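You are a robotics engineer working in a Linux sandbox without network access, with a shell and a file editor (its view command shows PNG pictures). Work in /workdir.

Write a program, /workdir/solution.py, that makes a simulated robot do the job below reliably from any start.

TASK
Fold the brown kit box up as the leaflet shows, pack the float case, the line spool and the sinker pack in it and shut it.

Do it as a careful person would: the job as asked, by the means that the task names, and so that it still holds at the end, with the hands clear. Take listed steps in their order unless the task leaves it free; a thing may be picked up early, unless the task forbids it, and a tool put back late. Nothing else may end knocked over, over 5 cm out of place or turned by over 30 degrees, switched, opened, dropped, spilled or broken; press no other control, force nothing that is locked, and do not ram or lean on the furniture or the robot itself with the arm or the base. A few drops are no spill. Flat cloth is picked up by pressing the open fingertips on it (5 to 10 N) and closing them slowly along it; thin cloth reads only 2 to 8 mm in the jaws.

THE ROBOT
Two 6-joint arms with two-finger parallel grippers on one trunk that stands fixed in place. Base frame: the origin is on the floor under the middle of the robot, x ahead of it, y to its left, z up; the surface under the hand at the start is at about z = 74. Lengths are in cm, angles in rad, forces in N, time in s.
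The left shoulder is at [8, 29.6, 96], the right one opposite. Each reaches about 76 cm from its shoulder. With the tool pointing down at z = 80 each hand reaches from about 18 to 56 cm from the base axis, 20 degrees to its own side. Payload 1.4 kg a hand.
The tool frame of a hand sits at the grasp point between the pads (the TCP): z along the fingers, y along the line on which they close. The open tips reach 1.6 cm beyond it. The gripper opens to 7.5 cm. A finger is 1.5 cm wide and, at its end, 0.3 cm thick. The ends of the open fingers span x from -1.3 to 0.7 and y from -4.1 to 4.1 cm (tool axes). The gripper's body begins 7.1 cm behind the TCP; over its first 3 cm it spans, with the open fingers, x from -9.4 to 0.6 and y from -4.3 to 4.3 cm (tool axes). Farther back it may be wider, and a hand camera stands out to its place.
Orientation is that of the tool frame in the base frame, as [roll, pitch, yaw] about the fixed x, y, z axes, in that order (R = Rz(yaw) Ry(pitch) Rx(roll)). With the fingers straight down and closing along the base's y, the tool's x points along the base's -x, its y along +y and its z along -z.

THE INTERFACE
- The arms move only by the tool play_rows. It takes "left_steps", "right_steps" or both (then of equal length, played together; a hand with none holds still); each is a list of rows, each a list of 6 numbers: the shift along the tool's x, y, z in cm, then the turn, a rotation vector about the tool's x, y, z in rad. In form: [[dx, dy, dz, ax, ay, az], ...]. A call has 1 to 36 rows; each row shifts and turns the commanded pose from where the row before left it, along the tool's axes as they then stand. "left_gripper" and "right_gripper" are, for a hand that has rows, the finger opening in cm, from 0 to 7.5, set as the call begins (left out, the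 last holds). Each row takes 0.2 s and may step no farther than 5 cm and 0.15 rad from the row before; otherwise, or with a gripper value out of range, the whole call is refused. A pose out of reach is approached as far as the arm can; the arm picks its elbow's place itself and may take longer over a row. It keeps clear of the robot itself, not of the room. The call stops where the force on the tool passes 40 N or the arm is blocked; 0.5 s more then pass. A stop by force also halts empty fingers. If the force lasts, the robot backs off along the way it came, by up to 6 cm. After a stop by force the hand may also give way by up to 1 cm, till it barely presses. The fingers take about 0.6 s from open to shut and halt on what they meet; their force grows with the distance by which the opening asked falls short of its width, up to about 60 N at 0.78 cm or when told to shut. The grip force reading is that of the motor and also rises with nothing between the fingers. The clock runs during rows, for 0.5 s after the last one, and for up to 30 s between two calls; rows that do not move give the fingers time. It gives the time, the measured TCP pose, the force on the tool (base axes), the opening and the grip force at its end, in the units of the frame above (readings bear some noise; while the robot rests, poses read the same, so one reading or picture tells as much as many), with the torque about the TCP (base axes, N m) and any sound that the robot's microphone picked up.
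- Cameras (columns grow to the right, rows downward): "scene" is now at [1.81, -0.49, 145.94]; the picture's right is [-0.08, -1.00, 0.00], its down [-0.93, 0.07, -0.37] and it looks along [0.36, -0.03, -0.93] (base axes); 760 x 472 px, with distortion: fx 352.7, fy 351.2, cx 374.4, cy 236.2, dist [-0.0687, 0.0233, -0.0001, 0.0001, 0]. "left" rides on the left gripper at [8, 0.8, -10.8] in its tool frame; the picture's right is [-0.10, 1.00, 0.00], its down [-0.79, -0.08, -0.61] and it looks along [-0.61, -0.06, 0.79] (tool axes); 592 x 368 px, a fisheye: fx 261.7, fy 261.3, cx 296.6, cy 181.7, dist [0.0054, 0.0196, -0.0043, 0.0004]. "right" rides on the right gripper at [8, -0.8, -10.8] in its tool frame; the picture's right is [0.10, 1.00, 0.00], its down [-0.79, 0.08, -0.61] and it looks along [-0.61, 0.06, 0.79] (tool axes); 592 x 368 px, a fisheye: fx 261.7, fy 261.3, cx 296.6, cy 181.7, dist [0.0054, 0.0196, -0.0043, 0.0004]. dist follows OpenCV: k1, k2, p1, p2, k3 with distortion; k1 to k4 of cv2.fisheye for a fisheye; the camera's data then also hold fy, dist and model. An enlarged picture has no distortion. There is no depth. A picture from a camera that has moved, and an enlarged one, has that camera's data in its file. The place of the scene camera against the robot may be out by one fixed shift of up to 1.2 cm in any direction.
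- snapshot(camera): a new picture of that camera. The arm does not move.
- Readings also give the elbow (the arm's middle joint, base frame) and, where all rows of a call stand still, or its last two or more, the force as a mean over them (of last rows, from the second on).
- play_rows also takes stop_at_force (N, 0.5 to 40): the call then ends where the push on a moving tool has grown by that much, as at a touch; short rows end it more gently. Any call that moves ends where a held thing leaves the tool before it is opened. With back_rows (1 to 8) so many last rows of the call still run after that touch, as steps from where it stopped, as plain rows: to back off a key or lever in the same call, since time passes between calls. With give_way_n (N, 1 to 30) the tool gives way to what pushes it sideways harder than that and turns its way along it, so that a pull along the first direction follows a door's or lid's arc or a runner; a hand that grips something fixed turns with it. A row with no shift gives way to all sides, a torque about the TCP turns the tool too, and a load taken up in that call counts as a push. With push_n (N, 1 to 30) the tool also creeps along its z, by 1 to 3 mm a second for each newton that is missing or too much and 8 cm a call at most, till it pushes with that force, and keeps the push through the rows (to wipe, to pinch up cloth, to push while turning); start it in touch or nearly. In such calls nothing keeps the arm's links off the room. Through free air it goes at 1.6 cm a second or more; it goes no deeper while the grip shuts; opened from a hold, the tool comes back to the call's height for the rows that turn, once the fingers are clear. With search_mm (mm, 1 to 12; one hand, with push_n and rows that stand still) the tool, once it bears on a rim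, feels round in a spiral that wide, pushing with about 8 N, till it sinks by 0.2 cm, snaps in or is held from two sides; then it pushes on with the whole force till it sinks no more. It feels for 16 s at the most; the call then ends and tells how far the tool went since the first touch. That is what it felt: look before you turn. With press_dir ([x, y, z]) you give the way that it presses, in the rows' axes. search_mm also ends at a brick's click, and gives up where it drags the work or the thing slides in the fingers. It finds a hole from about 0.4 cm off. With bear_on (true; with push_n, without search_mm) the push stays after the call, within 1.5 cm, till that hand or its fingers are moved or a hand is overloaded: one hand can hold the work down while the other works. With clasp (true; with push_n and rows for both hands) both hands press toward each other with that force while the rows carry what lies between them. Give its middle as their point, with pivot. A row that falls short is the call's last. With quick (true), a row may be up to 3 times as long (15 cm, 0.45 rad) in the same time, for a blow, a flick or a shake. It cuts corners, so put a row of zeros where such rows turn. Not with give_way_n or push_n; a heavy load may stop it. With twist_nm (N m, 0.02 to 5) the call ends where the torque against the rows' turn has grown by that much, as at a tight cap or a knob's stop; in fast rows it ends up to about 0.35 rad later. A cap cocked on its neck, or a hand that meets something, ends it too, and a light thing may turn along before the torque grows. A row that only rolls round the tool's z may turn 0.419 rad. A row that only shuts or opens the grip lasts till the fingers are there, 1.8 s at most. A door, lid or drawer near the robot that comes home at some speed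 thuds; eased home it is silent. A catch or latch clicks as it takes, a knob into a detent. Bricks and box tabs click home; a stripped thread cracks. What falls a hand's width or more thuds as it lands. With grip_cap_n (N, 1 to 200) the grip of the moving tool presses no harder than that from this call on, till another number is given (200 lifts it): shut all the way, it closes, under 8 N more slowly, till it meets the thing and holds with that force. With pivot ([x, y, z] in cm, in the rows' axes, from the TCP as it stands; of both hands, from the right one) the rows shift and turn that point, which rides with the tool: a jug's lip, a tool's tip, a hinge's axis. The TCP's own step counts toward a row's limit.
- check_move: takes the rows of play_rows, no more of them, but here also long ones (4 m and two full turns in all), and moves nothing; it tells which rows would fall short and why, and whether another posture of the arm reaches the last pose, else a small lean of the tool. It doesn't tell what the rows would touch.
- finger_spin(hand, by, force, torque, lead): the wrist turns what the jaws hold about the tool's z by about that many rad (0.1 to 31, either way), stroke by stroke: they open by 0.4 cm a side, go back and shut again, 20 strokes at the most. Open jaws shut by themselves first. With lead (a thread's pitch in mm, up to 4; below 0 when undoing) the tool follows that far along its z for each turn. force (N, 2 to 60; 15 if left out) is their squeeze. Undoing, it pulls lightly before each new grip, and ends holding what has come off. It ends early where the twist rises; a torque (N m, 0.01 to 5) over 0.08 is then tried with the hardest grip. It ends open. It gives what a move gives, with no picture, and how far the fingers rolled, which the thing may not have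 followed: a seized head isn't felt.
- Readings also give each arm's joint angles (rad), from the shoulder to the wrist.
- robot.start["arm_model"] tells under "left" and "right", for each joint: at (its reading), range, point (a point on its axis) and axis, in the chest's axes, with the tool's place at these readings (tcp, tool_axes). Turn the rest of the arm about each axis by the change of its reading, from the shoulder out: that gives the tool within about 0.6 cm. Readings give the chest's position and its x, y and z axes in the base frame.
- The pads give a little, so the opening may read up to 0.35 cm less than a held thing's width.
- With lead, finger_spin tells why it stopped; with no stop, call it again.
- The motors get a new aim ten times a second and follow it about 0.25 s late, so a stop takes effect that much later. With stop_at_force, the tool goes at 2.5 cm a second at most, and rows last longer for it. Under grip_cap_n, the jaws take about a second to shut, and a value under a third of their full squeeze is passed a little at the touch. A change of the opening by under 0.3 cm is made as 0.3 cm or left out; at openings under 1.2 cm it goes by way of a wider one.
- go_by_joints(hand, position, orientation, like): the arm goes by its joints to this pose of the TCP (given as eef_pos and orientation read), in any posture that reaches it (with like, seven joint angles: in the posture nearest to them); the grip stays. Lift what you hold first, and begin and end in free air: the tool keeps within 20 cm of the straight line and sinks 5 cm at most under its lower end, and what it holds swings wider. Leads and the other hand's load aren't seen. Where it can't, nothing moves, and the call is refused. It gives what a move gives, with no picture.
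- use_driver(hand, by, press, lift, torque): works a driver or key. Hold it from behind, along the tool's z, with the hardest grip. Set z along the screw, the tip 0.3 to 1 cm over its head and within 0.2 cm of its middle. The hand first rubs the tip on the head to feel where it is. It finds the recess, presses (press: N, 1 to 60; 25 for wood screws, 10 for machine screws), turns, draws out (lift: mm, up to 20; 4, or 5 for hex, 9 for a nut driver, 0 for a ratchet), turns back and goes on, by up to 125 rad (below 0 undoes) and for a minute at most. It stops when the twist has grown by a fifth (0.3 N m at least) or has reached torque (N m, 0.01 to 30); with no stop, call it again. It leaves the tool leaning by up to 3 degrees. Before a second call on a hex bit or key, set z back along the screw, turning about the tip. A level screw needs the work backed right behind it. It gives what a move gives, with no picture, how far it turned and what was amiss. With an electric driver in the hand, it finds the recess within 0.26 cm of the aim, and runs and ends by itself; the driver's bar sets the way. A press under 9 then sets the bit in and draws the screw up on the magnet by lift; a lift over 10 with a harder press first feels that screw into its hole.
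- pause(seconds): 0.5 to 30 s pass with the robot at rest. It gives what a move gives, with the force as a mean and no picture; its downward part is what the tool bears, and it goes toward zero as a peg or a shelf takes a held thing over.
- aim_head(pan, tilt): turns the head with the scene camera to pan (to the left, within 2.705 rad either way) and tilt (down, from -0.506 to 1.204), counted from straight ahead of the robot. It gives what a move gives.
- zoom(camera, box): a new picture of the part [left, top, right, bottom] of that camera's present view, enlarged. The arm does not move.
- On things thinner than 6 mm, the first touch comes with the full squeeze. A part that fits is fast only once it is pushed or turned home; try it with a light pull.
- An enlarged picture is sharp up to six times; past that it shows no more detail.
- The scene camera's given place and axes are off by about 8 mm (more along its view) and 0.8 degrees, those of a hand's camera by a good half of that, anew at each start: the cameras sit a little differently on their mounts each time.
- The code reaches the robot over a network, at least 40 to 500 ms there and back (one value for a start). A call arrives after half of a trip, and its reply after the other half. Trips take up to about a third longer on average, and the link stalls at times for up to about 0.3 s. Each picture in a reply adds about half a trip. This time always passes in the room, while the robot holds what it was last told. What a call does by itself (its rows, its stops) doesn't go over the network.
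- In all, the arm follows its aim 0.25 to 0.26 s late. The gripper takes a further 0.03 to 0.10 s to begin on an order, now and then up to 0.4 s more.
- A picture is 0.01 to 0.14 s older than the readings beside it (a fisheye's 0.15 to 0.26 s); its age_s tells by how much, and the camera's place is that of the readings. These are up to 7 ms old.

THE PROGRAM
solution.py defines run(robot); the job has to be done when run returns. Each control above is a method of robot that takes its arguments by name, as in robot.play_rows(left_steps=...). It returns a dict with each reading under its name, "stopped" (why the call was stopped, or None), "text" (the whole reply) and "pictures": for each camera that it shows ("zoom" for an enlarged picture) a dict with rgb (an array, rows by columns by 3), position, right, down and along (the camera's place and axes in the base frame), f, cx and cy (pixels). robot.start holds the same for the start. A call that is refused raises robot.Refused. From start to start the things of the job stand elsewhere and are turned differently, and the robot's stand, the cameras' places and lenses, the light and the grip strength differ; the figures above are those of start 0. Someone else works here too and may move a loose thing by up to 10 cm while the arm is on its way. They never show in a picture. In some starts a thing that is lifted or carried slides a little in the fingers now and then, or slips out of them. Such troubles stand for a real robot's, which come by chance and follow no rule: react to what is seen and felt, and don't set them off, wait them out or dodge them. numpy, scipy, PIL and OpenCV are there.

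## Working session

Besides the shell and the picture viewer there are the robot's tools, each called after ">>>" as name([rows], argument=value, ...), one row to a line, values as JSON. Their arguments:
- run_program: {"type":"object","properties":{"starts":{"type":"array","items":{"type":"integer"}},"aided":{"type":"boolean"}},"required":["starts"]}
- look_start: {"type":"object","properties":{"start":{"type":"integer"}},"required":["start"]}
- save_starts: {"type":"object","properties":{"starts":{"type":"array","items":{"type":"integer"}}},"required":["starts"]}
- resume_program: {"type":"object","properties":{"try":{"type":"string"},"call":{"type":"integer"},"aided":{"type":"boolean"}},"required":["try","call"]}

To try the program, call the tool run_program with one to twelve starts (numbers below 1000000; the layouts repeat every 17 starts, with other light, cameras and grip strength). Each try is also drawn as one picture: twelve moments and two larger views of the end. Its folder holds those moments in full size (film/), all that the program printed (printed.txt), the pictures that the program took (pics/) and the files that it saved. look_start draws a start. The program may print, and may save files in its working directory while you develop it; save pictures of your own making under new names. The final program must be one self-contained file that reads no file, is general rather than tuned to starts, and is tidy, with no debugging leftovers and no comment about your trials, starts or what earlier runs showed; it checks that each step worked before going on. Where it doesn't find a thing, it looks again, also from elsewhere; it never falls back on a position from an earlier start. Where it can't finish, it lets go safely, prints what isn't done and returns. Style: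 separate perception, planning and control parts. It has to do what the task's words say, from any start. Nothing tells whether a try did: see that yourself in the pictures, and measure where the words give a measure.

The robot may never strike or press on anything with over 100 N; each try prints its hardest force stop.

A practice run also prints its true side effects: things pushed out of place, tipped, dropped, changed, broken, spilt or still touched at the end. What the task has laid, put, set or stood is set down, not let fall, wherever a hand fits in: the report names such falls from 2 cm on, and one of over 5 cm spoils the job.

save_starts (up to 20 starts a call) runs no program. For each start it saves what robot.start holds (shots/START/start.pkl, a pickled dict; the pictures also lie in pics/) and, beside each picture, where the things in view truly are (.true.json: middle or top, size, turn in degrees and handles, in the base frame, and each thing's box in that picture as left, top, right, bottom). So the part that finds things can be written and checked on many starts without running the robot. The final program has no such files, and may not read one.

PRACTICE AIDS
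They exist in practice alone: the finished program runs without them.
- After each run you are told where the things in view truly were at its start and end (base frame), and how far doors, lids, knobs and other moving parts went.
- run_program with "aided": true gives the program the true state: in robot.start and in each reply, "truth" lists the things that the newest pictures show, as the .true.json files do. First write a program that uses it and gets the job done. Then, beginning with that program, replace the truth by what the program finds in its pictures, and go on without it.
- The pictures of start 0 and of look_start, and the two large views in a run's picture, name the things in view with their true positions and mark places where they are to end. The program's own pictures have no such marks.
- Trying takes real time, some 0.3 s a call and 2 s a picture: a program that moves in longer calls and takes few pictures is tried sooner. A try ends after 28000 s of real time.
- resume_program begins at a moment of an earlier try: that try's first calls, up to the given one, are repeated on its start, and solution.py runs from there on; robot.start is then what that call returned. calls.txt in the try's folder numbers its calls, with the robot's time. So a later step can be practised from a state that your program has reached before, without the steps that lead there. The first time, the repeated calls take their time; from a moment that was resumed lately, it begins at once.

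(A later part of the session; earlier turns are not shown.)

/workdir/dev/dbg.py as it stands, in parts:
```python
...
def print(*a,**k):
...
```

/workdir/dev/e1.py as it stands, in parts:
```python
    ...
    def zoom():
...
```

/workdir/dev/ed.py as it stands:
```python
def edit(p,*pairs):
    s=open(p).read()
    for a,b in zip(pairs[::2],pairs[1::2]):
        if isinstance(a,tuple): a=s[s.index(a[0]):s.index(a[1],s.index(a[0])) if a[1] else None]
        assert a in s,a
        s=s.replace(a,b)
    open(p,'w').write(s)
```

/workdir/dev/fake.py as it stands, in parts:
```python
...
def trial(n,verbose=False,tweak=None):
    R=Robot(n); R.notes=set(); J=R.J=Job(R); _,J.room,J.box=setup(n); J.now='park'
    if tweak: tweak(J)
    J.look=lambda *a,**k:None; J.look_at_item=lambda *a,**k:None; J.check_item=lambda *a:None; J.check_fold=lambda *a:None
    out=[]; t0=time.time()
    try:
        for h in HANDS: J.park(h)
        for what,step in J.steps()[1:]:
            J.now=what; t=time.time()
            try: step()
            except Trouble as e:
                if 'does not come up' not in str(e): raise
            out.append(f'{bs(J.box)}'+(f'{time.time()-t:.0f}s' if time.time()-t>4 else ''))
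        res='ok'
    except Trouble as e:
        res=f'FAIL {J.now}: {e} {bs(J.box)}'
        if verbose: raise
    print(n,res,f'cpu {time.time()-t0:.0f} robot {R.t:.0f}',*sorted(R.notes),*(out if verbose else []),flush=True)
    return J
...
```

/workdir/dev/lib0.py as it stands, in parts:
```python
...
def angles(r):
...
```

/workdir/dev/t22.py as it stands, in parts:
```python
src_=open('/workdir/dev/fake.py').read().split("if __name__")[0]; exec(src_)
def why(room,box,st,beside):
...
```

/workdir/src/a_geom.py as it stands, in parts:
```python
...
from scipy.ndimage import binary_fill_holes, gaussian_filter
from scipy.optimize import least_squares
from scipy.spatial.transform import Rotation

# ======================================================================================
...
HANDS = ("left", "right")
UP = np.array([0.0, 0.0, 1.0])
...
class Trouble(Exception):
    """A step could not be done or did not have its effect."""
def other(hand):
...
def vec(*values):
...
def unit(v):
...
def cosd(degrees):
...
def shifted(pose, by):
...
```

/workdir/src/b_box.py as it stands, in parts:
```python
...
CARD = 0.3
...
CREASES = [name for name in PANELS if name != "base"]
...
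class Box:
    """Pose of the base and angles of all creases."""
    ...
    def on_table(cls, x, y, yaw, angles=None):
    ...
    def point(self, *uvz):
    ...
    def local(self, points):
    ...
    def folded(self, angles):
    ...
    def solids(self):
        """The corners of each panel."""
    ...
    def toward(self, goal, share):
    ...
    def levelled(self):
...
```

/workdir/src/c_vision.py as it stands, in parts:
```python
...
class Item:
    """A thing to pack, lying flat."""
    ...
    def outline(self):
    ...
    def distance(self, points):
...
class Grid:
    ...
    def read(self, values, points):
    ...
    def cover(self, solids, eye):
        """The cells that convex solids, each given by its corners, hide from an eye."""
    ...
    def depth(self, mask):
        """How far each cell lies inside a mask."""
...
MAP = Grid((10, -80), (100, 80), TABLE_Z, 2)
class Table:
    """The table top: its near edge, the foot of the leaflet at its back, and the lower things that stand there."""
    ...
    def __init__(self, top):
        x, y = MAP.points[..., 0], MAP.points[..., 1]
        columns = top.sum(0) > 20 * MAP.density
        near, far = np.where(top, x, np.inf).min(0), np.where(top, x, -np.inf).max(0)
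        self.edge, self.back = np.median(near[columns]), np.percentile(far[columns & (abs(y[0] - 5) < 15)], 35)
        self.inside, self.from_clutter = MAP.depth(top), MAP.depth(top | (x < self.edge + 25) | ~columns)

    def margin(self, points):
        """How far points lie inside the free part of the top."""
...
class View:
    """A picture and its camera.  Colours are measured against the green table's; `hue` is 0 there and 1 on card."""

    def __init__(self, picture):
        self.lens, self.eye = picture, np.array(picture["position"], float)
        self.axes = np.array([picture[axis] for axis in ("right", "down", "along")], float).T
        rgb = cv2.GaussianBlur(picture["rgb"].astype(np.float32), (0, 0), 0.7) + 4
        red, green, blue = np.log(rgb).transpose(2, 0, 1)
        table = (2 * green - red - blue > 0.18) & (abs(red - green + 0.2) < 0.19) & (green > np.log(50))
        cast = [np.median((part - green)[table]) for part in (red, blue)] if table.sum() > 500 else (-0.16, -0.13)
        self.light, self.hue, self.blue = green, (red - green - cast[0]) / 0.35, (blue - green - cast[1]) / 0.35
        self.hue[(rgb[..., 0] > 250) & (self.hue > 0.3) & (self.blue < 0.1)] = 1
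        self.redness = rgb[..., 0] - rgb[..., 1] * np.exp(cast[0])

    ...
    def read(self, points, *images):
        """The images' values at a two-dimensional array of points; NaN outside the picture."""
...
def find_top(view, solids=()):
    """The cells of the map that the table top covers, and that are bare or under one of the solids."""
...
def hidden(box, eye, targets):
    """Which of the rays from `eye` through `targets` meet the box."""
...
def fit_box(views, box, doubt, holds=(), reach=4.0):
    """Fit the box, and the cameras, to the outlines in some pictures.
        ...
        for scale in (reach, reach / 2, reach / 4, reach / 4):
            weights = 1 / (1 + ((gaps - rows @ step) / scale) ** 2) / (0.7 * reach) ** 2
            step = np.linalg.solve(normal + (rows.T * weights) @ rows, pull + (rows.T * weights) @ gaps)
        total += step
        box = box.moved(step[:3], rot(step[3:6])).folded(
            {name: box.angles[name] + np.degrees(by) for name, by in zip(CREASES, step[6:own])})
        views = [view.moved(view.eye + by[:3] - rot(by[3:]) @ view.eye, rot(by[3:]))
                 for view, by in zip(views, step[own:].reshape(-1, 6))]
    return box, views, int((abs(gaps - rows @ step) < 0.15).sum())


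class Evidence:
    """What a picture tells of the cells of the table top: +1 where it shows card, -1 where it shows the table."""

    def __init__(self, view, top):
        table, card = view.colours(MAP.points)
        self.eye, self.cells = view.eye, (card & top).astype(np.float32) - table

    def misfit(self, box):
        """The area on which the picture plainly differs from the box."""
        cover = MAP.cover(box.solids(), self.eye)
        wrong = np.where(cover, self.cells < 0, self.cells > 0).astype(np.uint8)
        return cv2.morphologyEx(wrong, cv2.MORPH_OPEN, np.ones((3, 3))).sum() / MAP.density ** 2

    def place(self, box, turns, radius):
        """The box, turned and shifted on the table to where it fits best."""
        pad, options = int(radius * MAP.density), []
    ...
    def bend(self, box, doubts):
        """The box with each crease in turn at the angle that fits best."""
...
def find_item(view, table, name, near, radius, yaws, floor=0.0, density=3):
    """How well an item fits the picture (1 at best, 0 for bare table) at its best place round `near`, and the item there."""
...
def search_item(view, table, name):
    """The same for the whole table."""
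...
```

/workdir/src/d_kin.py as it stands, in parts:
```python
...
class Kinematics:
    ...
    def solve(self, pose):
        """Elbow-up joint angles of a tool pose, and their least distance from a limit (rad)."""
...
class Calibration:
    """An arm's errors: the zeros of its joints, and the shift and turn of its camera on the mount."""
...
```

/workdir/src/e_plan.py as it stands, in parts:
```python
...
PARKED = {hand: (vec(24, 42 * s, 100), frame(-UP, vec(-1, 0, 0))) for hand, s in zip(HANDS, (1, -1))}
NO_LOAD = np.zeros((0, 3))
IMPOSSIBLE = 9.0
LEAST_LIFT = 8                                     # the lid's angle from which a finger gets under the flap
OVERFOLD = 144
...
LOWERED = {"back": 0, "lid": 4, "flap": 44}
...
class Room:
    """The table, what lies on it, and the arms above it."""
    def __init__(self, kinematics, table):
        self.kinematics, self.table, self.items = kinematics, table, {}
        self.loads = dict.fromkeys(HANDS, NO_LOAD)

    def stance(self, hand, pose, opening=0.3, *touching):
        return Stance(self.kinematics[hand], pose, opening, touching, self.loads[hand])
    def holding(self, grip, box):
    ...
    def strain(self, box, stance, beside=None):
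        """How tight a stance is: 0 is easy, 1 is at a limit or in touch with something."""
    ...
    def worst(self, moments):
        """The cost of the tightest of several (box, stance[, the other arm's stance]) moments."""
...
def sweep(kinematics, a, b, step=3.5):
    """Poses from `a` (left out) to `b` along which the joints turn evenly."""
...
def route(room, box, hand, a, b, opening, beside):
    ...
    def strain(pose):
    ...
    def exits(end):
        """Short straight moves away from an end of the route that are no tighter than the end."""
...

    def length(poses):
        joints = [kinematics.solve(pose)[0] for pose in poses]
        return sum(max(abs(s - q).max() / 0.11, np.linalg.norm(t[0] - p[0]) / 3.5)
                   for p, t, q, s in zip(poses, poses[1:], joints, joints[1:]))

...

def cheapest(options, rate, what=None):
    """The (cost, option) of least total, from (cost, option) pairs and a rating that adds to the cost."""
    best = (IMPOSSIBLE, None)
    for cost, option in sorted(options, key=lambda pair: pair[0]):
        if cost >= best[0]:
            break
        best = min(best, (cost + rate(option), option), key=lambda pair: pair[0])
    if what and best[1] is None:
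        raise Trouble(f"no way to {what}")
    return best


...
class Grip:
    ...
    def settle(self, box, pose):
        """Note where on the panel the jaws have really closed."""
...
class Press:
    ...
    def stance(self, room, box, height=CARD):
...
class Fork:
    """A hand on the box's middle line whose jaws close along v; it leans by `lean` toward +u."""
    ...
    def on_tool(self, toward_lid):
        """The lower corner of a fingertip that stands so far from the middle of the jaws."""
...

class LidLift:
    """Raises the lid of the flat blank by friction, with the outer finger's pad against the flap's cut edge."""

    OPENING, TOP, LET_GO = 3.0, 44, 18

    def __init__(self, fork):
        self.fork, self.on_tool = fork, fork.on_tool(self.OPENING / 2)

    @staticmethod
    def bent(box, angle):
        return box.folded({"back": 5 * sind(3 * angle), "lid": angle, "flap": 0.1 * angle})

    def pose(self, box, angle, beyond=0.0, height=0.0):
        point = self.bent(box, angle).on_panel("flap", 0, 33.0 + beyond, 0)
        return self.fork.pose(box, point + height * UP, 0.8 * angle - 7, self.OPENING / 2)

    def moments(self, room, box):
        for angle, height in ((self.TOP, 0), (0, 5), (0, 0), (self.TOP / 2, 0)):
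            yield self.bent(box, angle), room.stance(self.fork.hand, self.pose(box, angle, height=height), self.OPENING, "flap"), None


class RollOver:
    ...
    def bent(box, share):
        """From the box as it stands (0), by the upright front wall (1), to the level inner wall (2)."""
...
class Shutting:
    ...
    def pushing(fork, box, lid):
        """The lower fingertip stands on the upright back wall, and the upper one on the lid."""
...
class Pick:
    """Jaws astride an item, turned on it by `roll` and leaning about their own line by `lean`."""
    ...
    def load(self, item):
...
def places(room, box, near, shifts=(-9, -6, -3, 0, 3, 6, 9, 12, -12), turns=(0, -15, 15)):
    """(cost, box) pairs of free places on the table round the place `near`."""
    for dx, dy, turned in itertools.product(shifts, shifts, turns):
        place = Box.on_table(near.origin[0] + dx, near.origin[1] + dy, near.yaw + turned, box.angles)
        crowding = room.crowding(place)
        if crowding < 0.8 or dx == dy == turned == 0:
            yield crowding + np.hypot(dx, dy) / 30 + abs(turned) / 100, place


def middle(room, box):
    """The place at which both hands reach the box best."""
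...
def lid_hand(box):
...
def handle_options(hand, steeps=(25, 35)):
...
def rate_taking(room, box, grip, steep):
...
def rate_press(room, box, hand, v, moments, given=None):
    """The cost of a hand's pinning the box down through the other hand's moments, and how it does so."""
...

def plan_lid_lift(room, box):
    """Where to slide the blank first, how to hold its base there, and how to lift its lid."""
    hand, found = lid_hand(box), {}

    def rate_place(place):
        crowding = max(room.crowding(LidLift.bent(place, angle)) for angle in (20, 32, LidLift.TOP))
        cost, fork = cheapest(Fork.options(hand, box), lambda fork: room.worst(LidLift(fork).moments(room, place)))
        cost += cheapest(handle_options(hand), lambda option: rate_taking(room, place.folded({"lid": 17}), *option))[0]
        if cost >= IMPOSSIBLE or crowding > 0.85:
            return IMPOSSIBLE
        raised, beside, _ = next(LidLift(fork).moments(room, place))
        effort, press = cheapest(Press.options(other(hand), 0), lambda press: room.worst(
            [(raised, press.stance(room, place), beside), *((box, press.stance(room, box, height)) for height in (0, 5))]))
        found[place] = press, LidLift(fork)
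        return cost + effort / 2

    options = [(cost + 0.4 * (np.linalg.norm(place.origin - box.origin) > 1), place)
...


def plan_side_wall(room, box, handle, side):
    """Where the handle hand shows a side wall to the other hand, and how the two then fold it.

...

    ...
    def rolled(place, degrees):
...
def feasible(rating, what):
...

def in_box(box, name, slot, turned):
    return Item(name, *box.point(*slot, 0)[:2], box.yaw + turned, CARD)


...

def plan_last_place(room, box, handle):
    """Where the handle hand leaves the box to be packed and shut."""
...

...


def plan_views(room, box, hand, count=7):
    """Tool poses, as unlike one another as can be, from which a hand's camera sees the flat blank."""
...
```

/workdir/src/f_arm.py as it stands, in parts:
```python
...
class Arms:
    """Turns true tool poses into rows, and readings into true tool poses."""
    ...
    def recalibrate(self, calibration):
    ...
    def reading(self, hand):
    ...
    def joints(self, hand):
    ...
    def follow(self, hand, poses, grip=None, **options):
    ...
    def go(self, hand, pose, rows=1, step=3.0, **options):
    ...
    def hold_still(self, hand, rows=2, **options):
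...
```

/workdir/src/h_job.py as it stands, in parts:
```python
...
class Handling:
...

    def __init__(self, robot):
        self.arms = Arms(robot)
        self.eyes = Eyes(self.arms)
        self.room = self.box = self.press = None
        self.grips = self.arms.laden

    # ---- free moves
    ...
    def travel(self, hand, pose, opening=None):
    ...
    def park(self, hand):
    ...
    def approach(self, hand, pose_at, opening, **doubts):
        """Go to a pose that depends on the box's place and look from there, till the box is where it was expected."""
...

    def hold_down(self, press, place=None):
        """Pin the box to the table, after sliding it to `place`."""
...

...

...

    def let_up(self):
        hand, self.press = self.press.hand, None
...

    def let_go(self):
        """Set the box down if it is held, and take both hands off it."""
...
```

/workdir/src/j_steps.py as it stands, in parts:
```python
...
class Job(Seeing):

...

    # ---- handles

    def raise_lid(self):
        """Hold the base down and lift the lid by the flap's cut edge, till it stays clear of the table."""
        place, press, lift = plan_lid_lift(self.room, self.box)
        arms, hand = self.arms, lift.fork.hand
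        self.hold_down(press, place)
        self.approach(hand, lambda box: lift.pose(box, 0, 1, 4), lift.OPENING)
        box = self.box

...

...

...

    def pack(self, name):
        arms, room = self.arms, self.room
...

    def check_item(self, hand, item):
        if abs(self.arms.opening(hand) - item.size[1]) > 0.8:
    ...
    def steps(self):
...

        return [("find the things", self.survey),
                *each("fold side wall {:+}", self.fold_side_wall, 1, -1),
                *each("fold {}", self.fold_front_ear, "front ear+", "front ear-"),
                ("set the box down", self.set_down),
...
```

```bash
cd /workdir; export OMP_NUM_THREADS=1; cat > src/g_eyes.py <<'E'


class Eyes:
    """Takes pictures, and corrects their cameras by the calibration."""

    def __init__(self, arms):
        self.arms, self.scene_error, self.casts, self.wide = arms, (np.zeros(3), np.eye(3)), {}, None

    def corrected(self, camera, picture):
        arms, view = self.arms, View(picture, self.casts.get(camera))
        self.casts[camera] = view.cast
        return view.moved(*(self.scene_error if camera == "scene"
                            else arms.calibration[camera].view(arms.reading(camera), arms.joints(camera))))

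    def view(self, camera):
        view = self.corrected(camera, self.arms.robot.snapshot(camera=camera)["pictures"][camera])
        if camera == "scene":
            self.wide = view
        return view

    def close_view(self, points, margin):
        """The scene camera's view of some points and a margin round them, enlarged."""
        pixels = self.wide.pixels(np.vstack([points + margin * vec(x, y, 0) for x in (-1, 1) for y in (-1, 1)]))
        size = np.array(self.wide.hue.shape[::-1])
        low = np.clip(pixels.min(0), 0, size - 100)
        part = [int(value) for value in (*low, *np.clip(pixels.max(0), low + 100, size))]
        return self.corrected("scene", self.arms.robot.zoom(camera="scene", box=part)["pictures"]["zoom"])

    def correct_scene(self, view, true):
        """Take it that the scene camera, which was believed to be at `view`, is at `true`."""
        R = true.axes @ np.linalg.inv(view.axes)
        self.scene_error = true.eye + R @ (self.scene_error[0] - view.eye), R @ self.scene_error[1]
E
cat > src/i_seeing.py <<'E'


# ======================================================================================
# Control: keeping track of the things
# ======================================================================================

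class Seeing(Handling):
    """Looks, and corrects what is believed of the arms, the box and the items."""

    FLAT = [0.01] * len(CREASES)
    DOUBTS = {"back": 6, "lid": 8, "flap": 10, "side": 3, "front": 4, "top": 3, "inner": 3, "wing": 3, "front ear": 1, "back ear": 1}
    MISFIT = 14         # cm2 on which a picture may differ from the box
    LIKENESS = 0.45     # how well a picture has to fit an item

    # ---- at the start

    def survey(self):
        for hand in HANDS:
            self.park(hand)
        for pan in (0.0, 0.15, -0.15):
            self.arms.reply = self.arms.robot.aim_head(pan=pan, tilt=1.03)
            if self.find_blank() and self.calibrate():
                self.room.table = Table(find_top(self.eyes.view("scene"), self.box.solids()))
                return self.watch_items()
        raise Trouble("the flat blank is not found")

    def find_blank(self):
        view = self.eyes.view("scene")
        top = MAP.cover([MAP.points[find_top(view)]], view.eye)
        box = Evidence(view, top).place(Box.on_table(*MAP.points[top].mean(0)[:2], 0), range(-180, 180, 6), 40)
        box, _, count = fit_box([(view, 1.5, 1)], box, [3, 3, 0.01, 0.01, 0.01, 5] + self.FLAT, reach=2.5)
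        if count > 120:
            self.box, self.room.table = box.levelled(), Table(find_top(view, box.solids()))
            self.watch_items()
        return count > 120

    def calibrate(self):
        """Look at the flat blank from many sides, to learn the errors of the arms and the cameras."""
        arms, eyes, sightings, free = self.arms, self.eyes, [], [4, 4, 4, 6, 6, 6] + self.FLAT
        arms.recalibrate({hand: Calibration(arms.kinematics[hand]) for hand in HANDS})
        before = fit_box([(eyes.close_view(np.vstack(self.box.solids()), 8), 0.01, 0.01)], self.box, free)[0]
        for hand in HANDS:
            for pose in plan_views(self.room, self.box, hand):
                self.travel(hand, pose, 7.5)
                view = eyes.view(hand)
                guess = Evidence(view, MAP.depth(~MAP.cover(self.box.solids(), view.eye)) < 7).place(self.box, range(-9, 10, 3), 7)
                seen, _, count = fit_box([(view, 0.01, 0.01)], guess, free)
                if count > 60:
                    sightings.append((hand, arms.reading(hand), arms.joints(hand), seen))
            self.park(hand)
        view = eyes.close_view(np.vstack(self.box.solids()), 8)
        after, _, count = fit_box([(view, 0.01, 0.01)], before, free)
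        if count < 120 or np.linalg.norm(after.origin - before.origin) > 0.7:
            return False
        calibration, self.box, misfits = calibrate(arms.kinematics, sightings, self.box)
        arms.recalibrate(calibration)
        eyes.correct_scene(view, fit_box([(view, 1.5, 1)], self.box, [0.001] * 6 + self.FLAT)[1][0])
        return all(sum(sighting[0] == hand and misfit < 5 for sighting, misfit in zip(sightings, misfits)) >= 4 for hand in HANDS)

    # ---- the box

    def look(self, hand=None, **doubts):
        """Fit the box to new pictures, among which that of `hand` counts most; `doubts` are those of creases, in degrees."""
        box, eyes = self.box if self.grips else self.box.levelled(), self.eyes
        locked = ("front", "top", "inner", "side") * (box.angles["inner"] > 95)
        doubts = {name: 0.5 if name.rstrip("+-") in locked else doubts.get(name, self.DOUBTS[name.rstrip("+-")]) for name in CREASES}
        doubt = [*((1.5, 1.5, 1, 5, 5, 4) if self.grips else (1.5, 1.5, 0.03, 0.2, 0.2, 4)), *doubts.values()]
        views = [(eyes.close_view(np.vstack(box.solids()), 13), 0.1, 0.1)]
        views += [(eyes.view(camera), *((0.06, 0.15) if camera == hand else (0.25, 0.6)))
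                  for camera in HANDS if not (self.press and self.press.hand == camera)]
        holds = [(grip, self.arms.pose(holder)) for holder, grip in self.grips.items()]
        self.box = follow_box(views, self.room.table.top, box, doubt, holds, self.MISFIT)
        for grip, pose in holds:
            grip.settle(self.box, pose)

    def look_anew(self):
        """Find the box again when little is known of how it stands."""
        self.look(**{name: 10 if "ear" in name else 25 for name in CREASES})

    def check_fold(self, panel, least):
        self.look(**{panel: 15})
        if self.box.angles[panel] < least:
            raise Trouble(f"the {panel} has sprung back")

    # ---- the items

    def inside(self, item):
        return max(abs(self.box.local(item.centre)[:2])) < 8

    def note_item(self, view, score, item):
        """Refine a likely find, and keep it if the item is really there."""
        if score > self.LIKENESS - 0.15:
            score, item = find_item(view(item), self.room.table, item.name, item.centre, 1.5, item.yaw + np.arange(-12, 13, 3), density=7)
        if score > self.LIKENESS:
            self.room.items[item.name] = item
        return score > self.LIKENESS

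    def watch_items(self):
        """See where the items lie that are still on the table and not hidden."""
        view, table = self.eyes.view("scene"), self.room.table
        for name in Item.SIZES:
            if name not in self.packed:
                item = self.room.items.get(name)
                if not item or not self.note_item(lambda _: view, *find_item(view, table, name, item.centre, 2, [item.yaw])):
                    self.note_item(lambda found: self.eyes.close_view(found.centre, 13), *search_item(view, table, name))

    def look_at_item(self, name, hand):
        """Look for an item round its known place with a hand's camera; tells whether it was seen."""
        item, view = self.room.items[name], self.eyes.view(hand)
        return self.note_item(lambda _: view, *find_item(view, self.room.table, name, item.centre, 12, item.yaw + np.arange(0, 360, 15)))

    def locate(self, name):
        """Find an item anew: with the scene camera, and failing that with the hands' cameras from several places."""
        self.room.items.pop(name, None)
        self.watch_items()
        for ahead, hand in itertools.product((0, 14, 22), HANDS):
            if name in self.room.items:
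                return
            self.travel(hand, shifted(PARKED[hand], vec(ahead, -np.sign(PARKED[hand][0][1]) * ahead, 0)))
            view = self.eyes.view(hand)
            self.note_item(lambda _: view, *search_item(view, self.room.table, name))
            self.park(hand)
            self.watch_items()
        if name not in self.room.items:
            raise Trouble(f"the {name} is not found")
E
cat > src/k_run.py <<'E'


def attempt(job, step, tries=4):
    """Do a step; after a failure let go of the box, find the things again and try it a little differently."""
    for failures in range(tries):
        job.room.whim = 0.5 * failures
        try:
            if failures:
                job.recover()
            return step()
        except (Trouble, job.arms.robot.Refused) as trouble:
            print(f"trouble: {trouble}")
    raise Trouble("it failed too often")


def run(robot):
    job = Job(robot)
    steps = job.steps()
    try:
        while steps:
            attempt(job, steps[0][1])
            del steps[0]
    except Trouble:
        print("not done:", "; ".join(what for what, _ in steps))
    finally:
        job.let_go()
E
python3 - <<'E'
exec(open('/workdir/dev/ed.py').read())
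edit('src/c_vision.py','def __init__(self, picture):','def __init__(self, picture, cast=None):',
"""        cast = [np.median((part - green)[table]) for part in (red, blue)] if table.sum() > 500 else (-0.16, -0.13)
""","""        self.cast = cast = [np.median((part - green)[table]) for part in (red, blue)] if table.mean() > 0.04 else cast or (-0.16, -0.13)
""",
"        self.inside, self.from_clutter = ","        self.top = top & (x > self.edge + 1)\n        self.inside, self.from_clutter = ",
"""        return box


# ======================================================================================
# Perception: the things""","""        return box


def follow_box(views, top, box, doubt, holds, tolerance):
    \"\"\"Fit the box from where it was believed to be; if that leaves a misfit in the first view, search for it there.\"\"\"
    evidence, best = Evidence(views[0][0], top), fit_box(views, box, doubt, holds)[0]
    unsure = {name: value for name, value in zip(CREASES, doubt[6:]) if value > 5}
    for _ in range(2):
        if evidence.misfit(best) > tolerance:
            box = evidence.bend(evidence.place(box, range(-42, 43, 6), 14), unsure)
            best = min(best, fit_box(views, box, doubt, holds, 2.5)[0], key=evidence.misfit)
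    if evidence.misfit(best) > 4 * tolerance:
        raise Trouble("the box does not look as it should")
    return best


# ======================================================================================
# Perception: the things""")
edit('src/e_plan.py',"        self.loads = dict.fromkeys(HANDS, NO_LOAD)\n","        self.loads = dict.fromkeys(HANDS, NO_LOAD)\n        self.whim, self.dice = 0.0, np.random.default_rng(0)      # how much chance has to say in the choice of places\n",
"abs(turned) / 100, place","abs(turned) / 100 + room.dice.uniform(0, room.whim), place",
("def plan_lid_lift(","def plan_side_wall("),'''def rate_lid_lift(room, box):
    """The cost, how one hand pins the blank's base down, and how the other lifts its lid."""
    hand = lid_hand(box)
    crowding = max(room.crowding(LidLift.bent(box, angle)) for angle in (20, 32, LidLift.TOP))
    cost, fork = cheapest(Fork.options(hand, box), lambda fork: room.worst(LidLift(fork).moments(room, box)))
    cost += cheapest(handle_options(hand), lambda option: rate_taking(room, box.folded({"lid": 17}), *option))[0]
    if cost >= IMPOSSIBLE or crowding > 0.85:
        return IMPOSSIBLE, None, None
    effort, press = rate_press(room, box, other(hand), 0, [next(LidLift(fork).moments(room, box))])
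    return cost + effort, press, LidLift(fork)


def plan_lid_lift(room, box):
    return feasible(rate_lid_lift(room, box), "lift the lid")


def plan_slide(room, box):
    """Where the flat blank should lie for its lid to be lifted, and the Drag that takes it there (None: it stays)."""
    found = {}

    def rate(place):
        cost = rate_lid_lift(room, place)[0]
        if cost < IMPOSSIBLE and place is not box:
            effort, found[place] = cheapest(Drag.options(box), lambda drag: room.worst(drag.moments(room, box, place)))
            return cost + effort / 2
        return cost

    options = [(0, box)] + [(1 + cost, place) for cost, place in places(room, box, middle(room, box), (-6, -3, 0, 3, 6, 9))]
    place = cheapest(options, rate, "lift the lid")[1]
    return place, found.get(place)


''',
"class LidLift:",'''class Drag:
    """Open fingertips that press on the flat blank, round `v` on its middle line, to slide and turn it."""

    def __init__(self, fork, v):
        self.fork, self.v = fork, v

    @classmethod
    def options(cls, box):
        return [(cost + abs(v - 7) / 40, cls(fork, v)) for hand in HANDS for cost, fork in Fork.options(hand, box) for v in (-3, 3, 19)]

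    def pose(self, box, height=CARD):
        return self.fork.pose(box, box.point(0, self.v, height), 0, 0)

    def moments(self, room, box, place):
        for state, height in itertools.product((box, place), (CARD, 4)):
            yield state, room.stance(self.fork.hand, self.pose(state, height), 7.5, "base", "back", "lid")


class LidLift:''',
("def in_box(","def plan_last_place("),'''def in_box(name, slot, box, turned):
    return Item(name, *box.point(*slot, 0)[:2], box.yaw + turned, CARD)


def rate_item(room, box, item, lay):
    """The cost, how a hand picks an item, and how it is turned at its goal, which `lay(box, turned)` gives."""
    @functools.cache
    def taking(pick):
        return room.worst((box, pick.stance(room, item, height, 7.5)) for height in (0, 7))

    def rate(option):
        pick, turned = option
        if taking(pick) >= IMPOSSIBLE:
            return IMPOSSIBLE
        return taking(pick) + room.worst((box, pick.stance(room, lay(box, turned), height, item.size[1] + 0.6)) for height in (0, 7))

    turns = range(0, 360, 180 if item.name == "float case" else 90)
    cost, option = cheapest([(cost, (pick, turned - pick.roll * (item.name == "line spool")))
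                             for cost, pick in Pick.options(item.name) for turned in turns], rate)
    return cost, *(option or (None, None))


def plan_item(room, box, item, lay):
    return feasible(rate_item(room, box, item, lay), "move the " + item.name)


def plan_slot(room, box, name, packed):
    """The (u, v) of an item's place in the box, given name -> (u, v) of the items that are in it."""
    def rate(layout):
        return sum(np.linalg.norm(layout[name] - vec(*slot)) / 3 for name, slot in packed.items()) + sum(
            min(3, rate_item(room, box, item, functools.partial(in_box, name, layout[name]))[0]) / (1 + 3 * len(packed))
            for name, item in room.items.items())

    layouts = [(0, {"float case": (0, 3.4 * v), "line spool": (3.5 * u, -2.9 * v), "sinker pack": (-3.5 * u, -2.9 * v)})
               for u in (1, -1) for v in (1, -1)]
    return min(layouts, key=lambda option: rate(option[1]))[1][name]


def plan_clearing(room, box):
    """name -> (x, y) of a free spot, for the items that leave the box no room to be folded in."""
    def gap(item, place):
        return place.distance(item.outline()).min()

    centre = middle(room, box)
    offsets = np.arange(-4, 7, 2) * np.sign(centre.R[1, 1]) * -1
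    choices = [Box.on_table(centre.origin[0], y, centre.yaw).folded(LOWERED) for y in offsets]
    place = min(choices, key=lambda place: (sum(gap(item, place) < 1.5 for item in room.items.values()), abs(place.origin[1])))
    spots = {}
    for name, item in room.items.items():
        if gap(item, place) < 1.5:
            moved = [Item(name, *(item.centre[:2] + by), item.yaw) for by in itertools.product(range(-12, 13, 3), range(-24, 25, 3))]
            free = [spot for spot in moved if room.table.margin(spot.outline()).min() > 3 and min(gap(spot, place), gap(spot, box)) > 5
                    and all(thing is item or thing.distance(spot.outline()).min() > 5 for thing in room.items.values())]
            if free:
                spots[name] = min(free, key=lambda spot: np.linalg.norm(spot.centre - item.centre)).centre[:2]
    return spots


''')
edit('src/h_job.py',"""        self.room = self.box = self.press = None
        self.grips = self.arms.laden
""","""        self.room = Room(self.arms.kinematics, Table(np.ones(MAP.shape, bool)))
        self.box, self.press, self.grips, self.packed = NO_BOX, None, self.arms.laden, {}
""",
('    def hold_down(','    def let_up('),'''    def hold_down(self, press):
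        """Pin the box to the table."""
        arms, hand, high = self.arms, press.hand, 3 if self.box.angles["side+"] < 20 else 7
        self.approach(hand, lambda box: press.pose(box, high), 0)
        arms.follow(hand, [press.pose(self.box, height) for height in (high, 3, 1.8, 0.9, 0.5)])
        self.press = press
        arms.go(hand, arms.pushing(hand, press.pose(self.box), -22 * UP, press.on_tool), rows=4)

    def slide(self, drag, place):
        """Slide the flat blank to a place, under two pressing fingertips."""
        arms, hand = self.arms, drag.fork.hand

        def pressing(box, along):
            return arms.pushing(hand, drag.pose(box), along - 8 * UP, drag.fork.on_tool(0))

        self.approach(hand, lambda box: drag.pose(box, 4), 7.5)
        arms.follow(hand, [drag.pose(self.box, height) for height in (4, 2.5, 1.3, 0.6)] + [pressing(self.box, 0)] * 3)
        way = unit(drag.pose(place)[0] - drag.pose(self.box)[0])
        arms.follow(hand, [pressing(self.box.toward(place, share), 3 * way) for share in np.linspace(0, 1, 20)] + [pressing(place, 0)] * 2)
        self.box = place
        arms.follow(hand, [shifted(arms.pose(hand), height * UP) for height in (0.6, 2.5, 5)])
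        self.look(hand)

''')
edit('src/e_plan.py',"NO_LOAD = np.zeros((0, 3))\n","NO_LOAD = np.zeros((0, 3))\nNO_BOX = Box((0, 0, 0), np.eye(3))                 # stands in for the box till it is found\n")
edit('src/j_steps.py',("    def __init__(self, robot):","    # ---- handles"),'''    def recover(self):
        self.let_go()
        if self.box is not NO_BOX:
            self.look_anew()
            self.watch_items()

''',"""        place, press, lift = plan_lid_lift(self.room, self.box)
        arms, hand = self.arms, lift.fork.hand
        self.hold_down(press, place)
""","""        place, drag = plan_slide(self.room, self.box)
        if drag:
            self.slide(drag, place)
        press, lift = plan_lid_lift(self.room, self.box)
        arms, hand = self.arms, lift.fork.hand
        self.hold_down(press)
""",
("    def pack(self, name):","    def check_item("),'''    def move_item(self, name, lay):
        """Pick an item up and set it down at its goal, which `lay(box, turned)` gives."""
        arms, room = self.arms, self.room
        for _ in range(4):
            item = room.items[name]
            pick, turned = plan_item(room, self.box, item, lay)
            hand = pick.hand
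            self.park(other(hand))
            self.travel(hand, pick.pose(item, 7), 7.5)
            if not self.look_at_item(name, hand):
                self.park(hand)
                self.locate(name)
            elif np.linalg.norm(room.items[name].centre - item.centre) < 2 and cosd(room.items[name].yaw - item.yaw) > 0.95:
                break
        else:
            raise Trouble(f"the {name} does not stay in its place")
        item = room.items[name]
        arms.follow(hand, [pick.pose(item, height) for height in (7, 5, 3, 1.5, 0.6, 0, 0)])
        arms.hold_still(hand, 1, grip=0, grip_cap_n=25)
        self.check_item(hand, item)
        room.loads[hand] = pick.load(room.items.pop(name))
        arms.follow(hand, [pick.pose(item, height) for height in (0.5, 1.5, 3, 4)])
        self.check_item(hand, item)
        high = 7 if self.inside(lay(self.box, turned)) else 4
        self.approach(hand, lambda box: pick.pose(lay(box, turned), high), None)
        self.check_item(hand, item)
        self.lay_item(pick, lay(self.box, turned), high)

    def lay_item(self, pick, goal, high):
        arms, hand = self.arms, pick.hand
        arms.follow(hand, [pick.pose(goal, height) for height in (*np.arange(high, 2, -1.5), 1.3, 0.5, 0, -0.3, -0.3)])
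        self.check_item(hand, goal)
        if arms.pose(hand)[0][2] > pick.pose(goal)[0][2] + 2.3:
            arms.go(hand, pick.pose(goal, high))
            raise Trouble(f"the {goal.name} does not go down")
        arms.hold_still(hand, 2, grip=goal.size[1] + 0.8)
        self.room.loads[hand], self.room.items[goal.name] = NO_LOAD, goal
        arms.follow(hand, [pick.pose(goal, height) for height in (0.5, 1.5, 3, 5, 7.5)])

    def clear_space(self):
        """Set aside the items that lie where the box is to be folded."""
        for name, spot in plan_clearing(self.room, self.box).items():
            self.move_item(name, lambda box, turned: Item(name, *spot, turned))

    def pack(self, name):
        room = self.room
        self.locate(name)
        if not self.inside(room.items[name]):
            self.move_item(name, functools.partial(in_box, name, plan_slot(room, self.box, name, self.packed)))
            if not any(self.look_at_item(name, hand) for hand in HANDS):
                self.locate(name)
        if not self.inside(room.items[name]):
            raise Trouble(f"the {name} is not in the box")
        self.packed[name] = self.box.local(room.items.pop(name).centre)[:2]

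''',"""        return [("find the things", self.survey),
""","""        return [("find the things", self.survey),
                ("make room for folding", self.clear_space),
""")
E
cat > dev/off.py <<'E'
# offline import of the library
import glob,pickle,sys,json,time
src=''.join(open(f).read() for f in sorted(glob.glob('/workdir/src/[a-z]_*.py')))
exec(compile(src,'src','exec'))
np.set_printoptions(precision=2, suppress=True, linewidth=200)
def start(n): return pickle.load(open(f'/workdir/shots/{n}/start.pkl','rb'))
class Fake:
    def __init__(s,n): s.start=start(n)
def things(n): return {t['name']:t for f in glob.glob(f'/workdir/shots/{n}/pics/*.true.json') for t in json.load(open(f))['things']}
TOPS=pickle.load(open('/workdir/dev/tops.pkl','rb'))
for n,(m,dx,dy) in {3:(5,0,0),13:(6,-2,0),14:(2,-4,0),15:(7,0,5),16:(7,0,10)}.items(): TOPS.setdefault(n,np.roll(TOPS[m],(2*dx,2*dy),(0,1)))
def setup(n):
    T=things(n); b=T['brown kit box']; A=Arms(Fake(n))
    room=Room(A.kinematics,Table(TOPS[n])); room.items={k:Item(k,*T[k]['centre'][:2],T[k]['yaw']) for k in Item.SIZES}
    return A,room,Box.on_table(*b['centre'][:2],b['yaw'])
def bs(b): return f'({b.origin[0]:.0f},{b.origin[1]:.0f},{b.yaw%360:.0f})'
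E
python3 - <<'E'
exec(open('/workdir/dev/ed.py').read())
edit('dev/fake.py',"J.look_at_item=lambda *a,**k:None;","J.look_at_item=lambda *a,**k:True; J.locate=lambda *a:None;",
"            out.append(","            if what.startswith('make room') and R.t>t1+5: R.notes.add('cleared')\n            out.append(","J.now=what; t=time.time()","J.now=what; t=time.time(); t1=R.t",
"    out=[]; t0","    _s=J.slide; J.slide=lambda d,p:(R.notes.add('slid'+bs(p)),_s(d,p))\n    out=[]; t0")
E
(python3 dev/t22.py 0 1 2 3 4 5 6 7 8 > tmp/f1.txt 2>&1 & python3 dev/t22.py 9 10 11 12 13 14 15 16 > tmp/f2.txt 2>&1; wait); cat tmp/f1.txt tmp/f2.txt | cut -c1-220
```

```text
  opening 0 {'front': 90, 'top': 80, 'inner': 100, 'back': 35, 'lid': 16, 'flap': 66, 'side+': 89, 'wing+': 91, 'front ear+': 90, 'back ear+': 92, 'side-': 89, 'wing-': 91, 'front ear-': 90, 'back ear-': 92}
Traceback (most recent call last):
  File "/workdir/dev/t22.py", line 11, in route
    try: return _route(room,box,hand,a,b,opening,beside)
                ~~~~~~^^^^^^^^^^^^^^^^^^^^^^^^^^^^^^^^^^
  File "src", line 837, in route
Trouble: no free way for the right hand

During handling of the above exception, another exception occurred:

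Traceback (most recent call last):
  File "/workdir/dev/t22.py", line 19, in <module>
    for n in map(int,sys.argv[1:]): trial(n)
                                    ~~~~~^^^
  File "<string>", line 32, in trial
  File "src", line 2150, in shut
  File "src", line 1637, in approach
  File "src", line 1604, in travel
  File "/workdir/dev/t22.py", line 15, in route
    st=room.stance(hand,p,opening); print('  ',n,p[0],p[1][:,2],st.joints,why(room,box,st,beside))
                                                                          ~~~^^^^^^^^^^^^^^^^^^^^
  File "/workdir/dev/t22.py", line 5, in why
    'leaf':(room.edge+TABLE_DEPTH+np.maximum(near[:,2]-TABLE_Z,0)/5-near[:,0]-r).min(),'items':min([(i.distance(near)-r).min() for i in room.items.values()]+[99])}
            ^^^^^^^^^
AttributeError: 'Room' object has no attribute 'edge'
  opening 0 {'front': 90, 'top': 80, 'inner': 100, 'back': 35, 'lid': 16, 'flap': 66, 'side+': 89, 'wing+': 91, 'front ear+': 90, 'back ear+': 92, 'side-': 89, 'wing-': 91, 'front ear-': 90, 'back ear-': 92}
Traceback (most recent call last):
  File "/workdir/dev/t22.py", line 11, in route
    try: return _route(room,box,hand,a,b,opening,beside)
                ~~~~~~^^^^^^^^^^^^^^^^^^^^^^^^^^^^^^^^^^
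  File "src", line 837, in route
Trouble: no free way for the right hand

During handling of the above exception, another exception occurred:

Traceback (most recent call last):
  File "/workdir/dev/t22.py", line 19, in <module>
    for n in map(int,sys.argv[1:]): trial(n)
                                    ~~~~~^^^
  File "<string>", line 32, in trial
  File "src", line 2150, in shut
  File "src", line 1637, in approach
  File "src", line 1604, in travel
  File "/workdir/dev/t22.py", line 15, in route
    st=room.stance(hand,p,opening); print('  ',n,p[0],p[1][:,2],st.joints,why(room,box,st,beside))
                                                                          ~~~^^^^^^^^^^^^^^^^^^^^
  File "/workdir/dev/t22.py", line 5, in why
    'leaf':(room.edge+TABLE_DEPTH+np.maximum(near[:,2]-TABLE_Z,0)/5-near[:,0]-r).min(),'items':min([(i.distance(near)-r).min() for i in room.items.values()]+[99])}
            ^^^^^^^^^
AttributeError: 'Room' object has no attribute 'edge'
```

```bash
cd /workdir; export OMP_NUM_THREADS=1; sed -i "s/'leaf':(room.edge+TABLE_DEPTH+np.maximum(near\[:,2\]-TABLE_Z,0)\/5-near\[:,0\]-r).min()/'leaf':(room.table.clearance(near)-r).min()/; s/print('  opening',opening,.*/print('  opening',opening,bs(box))/" dev/t22.py; (python3 dev/t22.py 0 1 2 3 4 5 6 7 8 > tmp/f1.txt 2>&1 & python3 dev/t22.py 9 10 11 12 13 14 15 16 > tmp/f2.txt 2>&1; wait); cat tmp/f1.txt tmp/f2.txt | cut -c1-200
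```

```text
  opening 0 (39,0,180)
   a [35.5   2.49 83.93] [ 0.    0.26 -0.97] [ 0.83  0.68  1.46  0.81  1.4  -0.72] room=0.73 plate=13.46 table=8.37 boxF=4.13 boxH=6.64 leaf=20.62 items=99.00 arm=29.15
   b [ 39.05 -18.49  78.88] [ 0.    0.91 -0.42] [-0.1   0.9   1.77  0.67  0.45 -0.22] room=0.41 plate=11.28 table=3.79 boxF=2.40 boxH=3.09 leaf=3.00 items=99.00 arm=53.35
   other [23.96 41.99 99.9 ]
0 FAIL shut the lid: no free way for the right hand (39,0,180) cpu 14 robot 496 slid(39,9,180)
  opening 0 (39,0,180)
   a [35.5  2.9 83.8] [ 0.  0. -1.] [0.77 0.89 1.11 1.14 1.57 0.77] room=0.40 plate=8.88 table=8.20 boxF=3.83 boxH=9.82 leaf=30.76 items=99.00 arm=29.07
   b [ 39.05 -18.49  78.88] [-0.    0.91 -0.42] [-0.09  0.9   1.77  0.67  0.45 -0.22] room=0.41 plate=11.28 table=3.79 boxF=2.40 boxH=3.09 leaf=18.00 items=99.00 arm=53.35
   other [ 23.91  42.1  100.18]
1 FAIL shut the lid: no free way for the right hand (39,0,180) cpu 16 robot 489
2 FAIL set the box down: no way to set the box down (36,12,180) cpu 4 robot 168
3 ok cpu 20 robot 549
  opening 0 (44,3,180)
   a [40.    5.49 83.93] [ 0.    0.26 -0.97] [ 0.81  0.91  1.06  0.99  1.39 -0.75] room=0.55 plate=17.90 table=8.37 boxF=4.13 boxH=6.64 leaf=35.65 items=99.00 arm=28.38
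   b [ 43.55 -15.49  78.88] [ 0.    0.91 -0.42] [-0.01  0.98  1.59  0.6   0.44 -0.03] room=0.40 plate=15.72 table=3.79 boxF=2.40 boxH=3.09 leaf=19.09 items=99.00 arm=52.78
   other [ 23.6   41.94 100.39]
4 FAIL shut the lid: no free way for the right hand (44,3,180) cpu 12 robot 494
5 ok cpu 19 robot 557
6 ok cpu 13 robot 550
  opening 0.2 (39,0,180)
   a [ 47.59 -36.09  80.13] [ 0.   -0.26 -0.97] [-0.14  0.71  1.57  0.82  1.83  1.4 ] room=0.66 plate=25.26 table=3.60 boxF=9.14 boxH=0.85 leaf=9.94 items=99.00 arm=53.46
   b [35.5   2.49 83.43] [ 0.    0.26 -0.97] [ 0.83  0.68  1.47  0.79  1.4  -0.72] room=0.75 plate=13.38 table=6.90 boxF=4.10 boxH=1.53 leaf=30.44 items=99.00 arm=29.24
   other [23.89 42.11 99.92]
7 FAIL pack the sinker pack: no free way for the right hand (39,0,180) cpu 18 robot 477
8 ok cpu 13 robot 555 slid(39,3,180)
  opening 0 (39,0,180)
   a [35.5   2.49 83.93] [ 0.    0.26 -0.97] [ 0.83  0.68  1.46  0.81  1.4  -0.72] room=0.73 plate=13.46 table=8.37 boxF=4.13 boxH=6.64 leaf=18.80 items=99.00 arm=29.15
   b [ 39.05 -18.49  78.88] [ 0.    0.91 -0.42] [-0.09  0.9   1.77  0.67  0.45 -0.22] room=0.41 plate=11.28 table=3.79 boxF=2.40 boxH=3.09 leaf=3.00 items=99.00 arm=53.35
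   other [ 23.98  41.97 100.17]
9 FAIL shut the lid: no free way for the right hand (39,0,180) cpu 15 robot 513 cleared slid(36,3,180)
10 ok cpu 15 robot 557
  opening 0 (39,0,180)
   a [35.5   2.49 83.93] [ 0.    0.26 -0.97] [ 0.83  0.68  1.46  0.8   1.4  -0.72] room=0.73 plate=13.46 table=8.37 boxF=4.13 boxH=6.64 leaf=21.09 items=99.00 arm=29.18
   b [ 39.05 -18.49  78.88] [ 0.    0.91 -0.42] [-0.1   0.9   1.77  0.67  0.45 -0.22] room=0.41 plate=11.28 table=3.79 boxF=2.40 boxH=3.09 leaf=3.00 items=99.00 arm=53.33
   other [ 23.93  41.98 100.05]
11 FAIL shut the lid: no free way for the right hand (39,0,180) cpu 14 robot 492
12 FAIL fold side wall +1: no way to fold the side+ (35,-4,180) cpu 1 robot 45
13 ok cpu 15 robot 548
  opening 0 (39,0,180)
   a [35.5   2.49 83.93] [ 0.    0.26 -0.97] [ 0.83  0.68  1.47  0.8   1.4  -0.72] room=0.73 plate=13.46 table=8.37 boxF=4.13 boxH=6.64 leaf=17.96 items=99.00 arm=29.17
   b [ 39.05 -18.49  78.88] [-0.    0.91 -0.42] [-0.1   0.9   1.77  0.67  0.45 -0.22] room=0.41 plate=11.28 table=3.79 boxF=2.40 boxH=3.09 leaf=4.00 items=99.00 arm=53.33
   other [ 23.93  41.98 100.05]
14 FAIL shut the lid: no free way for the right hand (39,0,180) cpu 16 robot 537 cleared slid(36,3,180)
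15 ok cpu 15 robot 529
16 ok cpu 18 robot 579 cleared slid(39,3,180)
```

```bash
cd /workdir; export OMP_NUM_THREADS=1; python3 - <<'E'
exec(open('/workdir/dev/ed.py').read())
edit('src/a_geom.py','from scipy.optimize import least_squares\n','from scipy.optimize import least_squares\nfrom scipy.sparse.csgraph import dijkstra\n')
edit('src/e_plan.py',('    def length(poses):','def cheapest('),'''    @functools.cache
    def tightness(i, j):
        poses = sweep(kinematics, stops[i], stops[j])[:-1]
        strains = list(itertools.takewhile(lambda value: value < 0.8, (strain(poses[k]) for k in rng.permutation(len(poses)))))
        return max(strains, default=0) if len(strains) == len(poses) else 1

    outs, backs = exits(a), exits(b)
    stops = [([a] + out)[-1] for out in outs] + [([b] + back)[-1] for back in backs]
    ends = np.array([kinematics.solve(pose)[0] for pose in (a, b)])
    detours = [shifted(pose, height * UP) for pose in stops for height in (8, 16)] + [PARKED[hand]]
    detours += [kinematics.pose(rng.dirichlet((1, 1)) @ ends + rng.normal(0, 0.45, 6)) for _ in range(100)]
    stops += [pose for pose in detours if strain(pose) < 0.25][:50]
    joints, points = np.array([kinematics.solve(pose)[0] for pose in stops]), np.array([pose[0] for pose in stops])
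    source, sink = len(stops), len(stops) + 1
    rows = np.full((sink + 1, sink + 1), np.inf)
    rows[:source, :source] = 6 + np.maximum(abs(joints[:, None] - joints).max(2) / 0.11, np.linalg.norm(points[:, None] - points, axis=2) / 3.5)
    rows[source, :len(outs)] = [1 + len(out) for out in outs]
    rows[len(outs):len(outs) + len(backs), sink] = [1 + len(back) for back in backs]
    checked = set()
    for _ in range(600):
        before, way = dijkstra(rows, indices=source, return_predecessors=True)[1], [sink]
        if before[sink] < 0:
            break
        while before[way[0]] != source:
            way.insert(0, before[way[0]])
        legs = list(zip(way, way[1:-1]))
        if checked.issuperset(legs):
            out, back = outs[way[0]], backs[way[-2] - len(outs)]
            return out + [pose for i, j in legs for pose in sweep(kinematics, stops[i], stops[j])] + back[-2::-1] + [b] * bool(back)
        for leg in set(legs) - checked:
            checked.add(leg)
            rows[leg] += np.inf if tightness(*leg) >= 0.8 else 150 * max(0, tightness(*leg) - 0.35)
    raise Trouble(f"no free way for the {hand} hand")


''',"    @functools.cache\n    def tightness(i, j):","    def tightness(i, j):",
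"            rows[leg] += np.inf if tightness(*leg) >= 0.8 else 150 * max(0, tightness(*leg) - 0.35)","            tight = tightness(*leg)\n            rows[leg] += np.inf if tight >= 0.8 else 150 * max(0, tight - 0.35)",
"""    offsets = np.arange(-4, 7, 2) * np.sign(centre.R[1, 1]) * -1
    choices = [Box.on_table(centre.origin[0], y, centre.yaw).folded(LOWERED) for y in offsets]
""","""    choices = [Box.on_table(centre.origin[0], y, centre.yaw).folded(LOWERED) for y in range(-4, 5, 2)]
""","abs(place.origin[1])))","abs(place.origin[1] - box.origin[1])))","min() > 3 and min(gap(spot, place), gap(spot, box)) > 5","min() > 2.5 and min(gap(spot, place), gap(spot, box)) > 4.5")
E
cat > dev/t29.py <<'E'
exec(open("/workdir/dev/t22.py").read().rsplit("if __name__",1)[0])
_p=plan_side_wall
def plan_side_wall(room,box,handle,side):
    try: return _p(room,box,handle,side)
    except Trouble:
        for cost,place in sorted(places(room,box,middle(room,box)),key=lambda p:p[0])[:8]:
            for d in (15,0,-20):
                st=place.rolled(side,d); print(bs(place),d,round(cost,2),round(room.crowding(st),2),why(room,st,room.holding(handle,st),None))
        raise
trial(12)
E
(python3 dev/t22.py 0 1 2 4 7  > tmp/f1.txt 2>&1 & python3 dev/t29.py > tmp/f2.txt 2>&1; wait); cat tmp/f1.txt tmp/f2.txt | cut -c1-200
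```

```text
0 ok cpu 15 robot 550 slid(39,9,180)
1 ok cpu 16 robot 541
2 ok cpu 17 robot 560 cleared
4 ok cpu 13 robot 548
7 ok cpu 20 robot 548
(39,-3,180) 15 0.0 0.0 room=0.01 plate=17.30 table=10.09 boxF=-0.20 boxH=6.40 leaf=1.69 items=12.06
(39,-3,180) 0 0.0 0.0 room=0.49 plate=11.12 table=6.77 boxF=-0.20 boxH=6.40 leaf=3.34 items=8.83
(39,-3,180) -20 0.0 0.0 room=0.80 plate=5.26 table=9.35 boxF=-0.20 boxH=6.40 leaf=10.68 items=9.98
(36,-3,180) 15 0.1 0.0 room=0.11 plate=14.50 table=10.09 boxF=-0.20 boxH=6.40 leaf=3.39 items=10.93
(36,-3,180) 0 0.1 0.0 room=0.54 plate=8.15 table=6.77 boxF=-0.20 boxH=6.40 leaf=6.20 items=8.16
(36,-3,180) -20 0.1 0.0 room=0.80 plate=2.30 table=9.35 boxF=-0.20 boxH=6.40 leaf=13.23 items=10.17
(42,-3,180) 15 0.1 0.67 room=-0.13 plate=20.15 table=10.09 boxF=-0.20 boxH=6.40 leaf=1.64 items=13.75
(42,-3,180) 0 0.1 0.0 room=0.42 plate=14.10 table=6.77 boxF=-0.20 boxH=6.40 leaf=0.96 items=10.32
(42,-3,180) -20 0.1 0.0 room=0.80 plate=8.24 table=9.35 boxF=-0.20 boxH=6.40 leaf=8.41 items=10.58
(36,-6,180) 15 0.14 0.07 room=0.04 plate=14.50 table=10.09 boxF=-0.20 boxH=6.40 leaf=3.39 items=9.48
(36,-6,180) 0 0.14 0.0 room=0.46 plate=8.15 table=6.77 boxF=-0.20 boxH=6.40 leaf=6.20 items=6.12
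(36,-6,180) -20 0.14 0.0 room=0.70 plate=2.30 table=9.35 boxF=-0.20 boxH=6.40 leaf=13.23 items=8.52
(39,-3,165) 15 0.15 0.0 room=0.41 plate=8.90 table=10.09 boxF=-0.20 boxH=6.40 leaf=9.56 items=10.46
(39,-3,165) 0 0.15 0.0 room=0.82 plate=2.13 table=6.77 boxF=-0.20 boxH=6.40 leaf=13.00 items=8.84
(39,-3,165) -20 0.15 0.0 room=0.52 plate=-2.10 table=9.35 boxF=-0.20 boxH=6.40 leaf=19.65 items=12.12
(33,-3,180) 15 0.2 0.0 room=0.19 plate=11.79 table=10.09 boxF=-0.20 boxH=6.40 leaf=6.02 items=10.53
(33,-3,180) 0 0.2 0.0 room=0.58 plate=5.21 table=6.77 boxF=-0.20 boxH=6.40 leaf=9.14 items=8.35
(33,-3,180) -20 0.2 0.0 room=0.79 plate=-0.57 table=9.35 boxF=-0.20 boxH=6.40 leaf=15.93 items=10.60
(33,-6,180) 15 0.22 0.0 room=0.12 plate=11.79 table=10.09 boxF=-0.20 boxH=6.40 leaf=6.02 items=9.02
(33,-6,180) 0 0.22 0.0 room=0.50 plate=5.21 table=6.77 boxF=-0.20 boxH=6.40 leaf=9.14 items=6.32
(33,-6,180) -20 0.22 0.0 room=0.69 plate=-0.57 table=9.35 boxF=-0.20 boxH=6.40 leaf=15.93 items=8.82
(36,-9,180) 15 0.22 0.5 room=-0.05 plate=14.50 table=10.09 boxF=-0.20 boxH=6.40 leaf=3.39 items=8.81
(36,-9,180) 0 0.22 0.0 room=0.37 plate=8.15 table=6.77 boxF=-0.20 boxH=6.40 leaf=6.20 items=5.05
(36,-9,180) -20 0.22 0.0 room=0.60 plate=2.30 table=9.35 boxF=-0.20 boxH=6.40 leaf=13.23 items=7.63
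12 FAIL fold side wall +1: no way to fold the side+ (35,-4,180) cpu 2 robot 45
```

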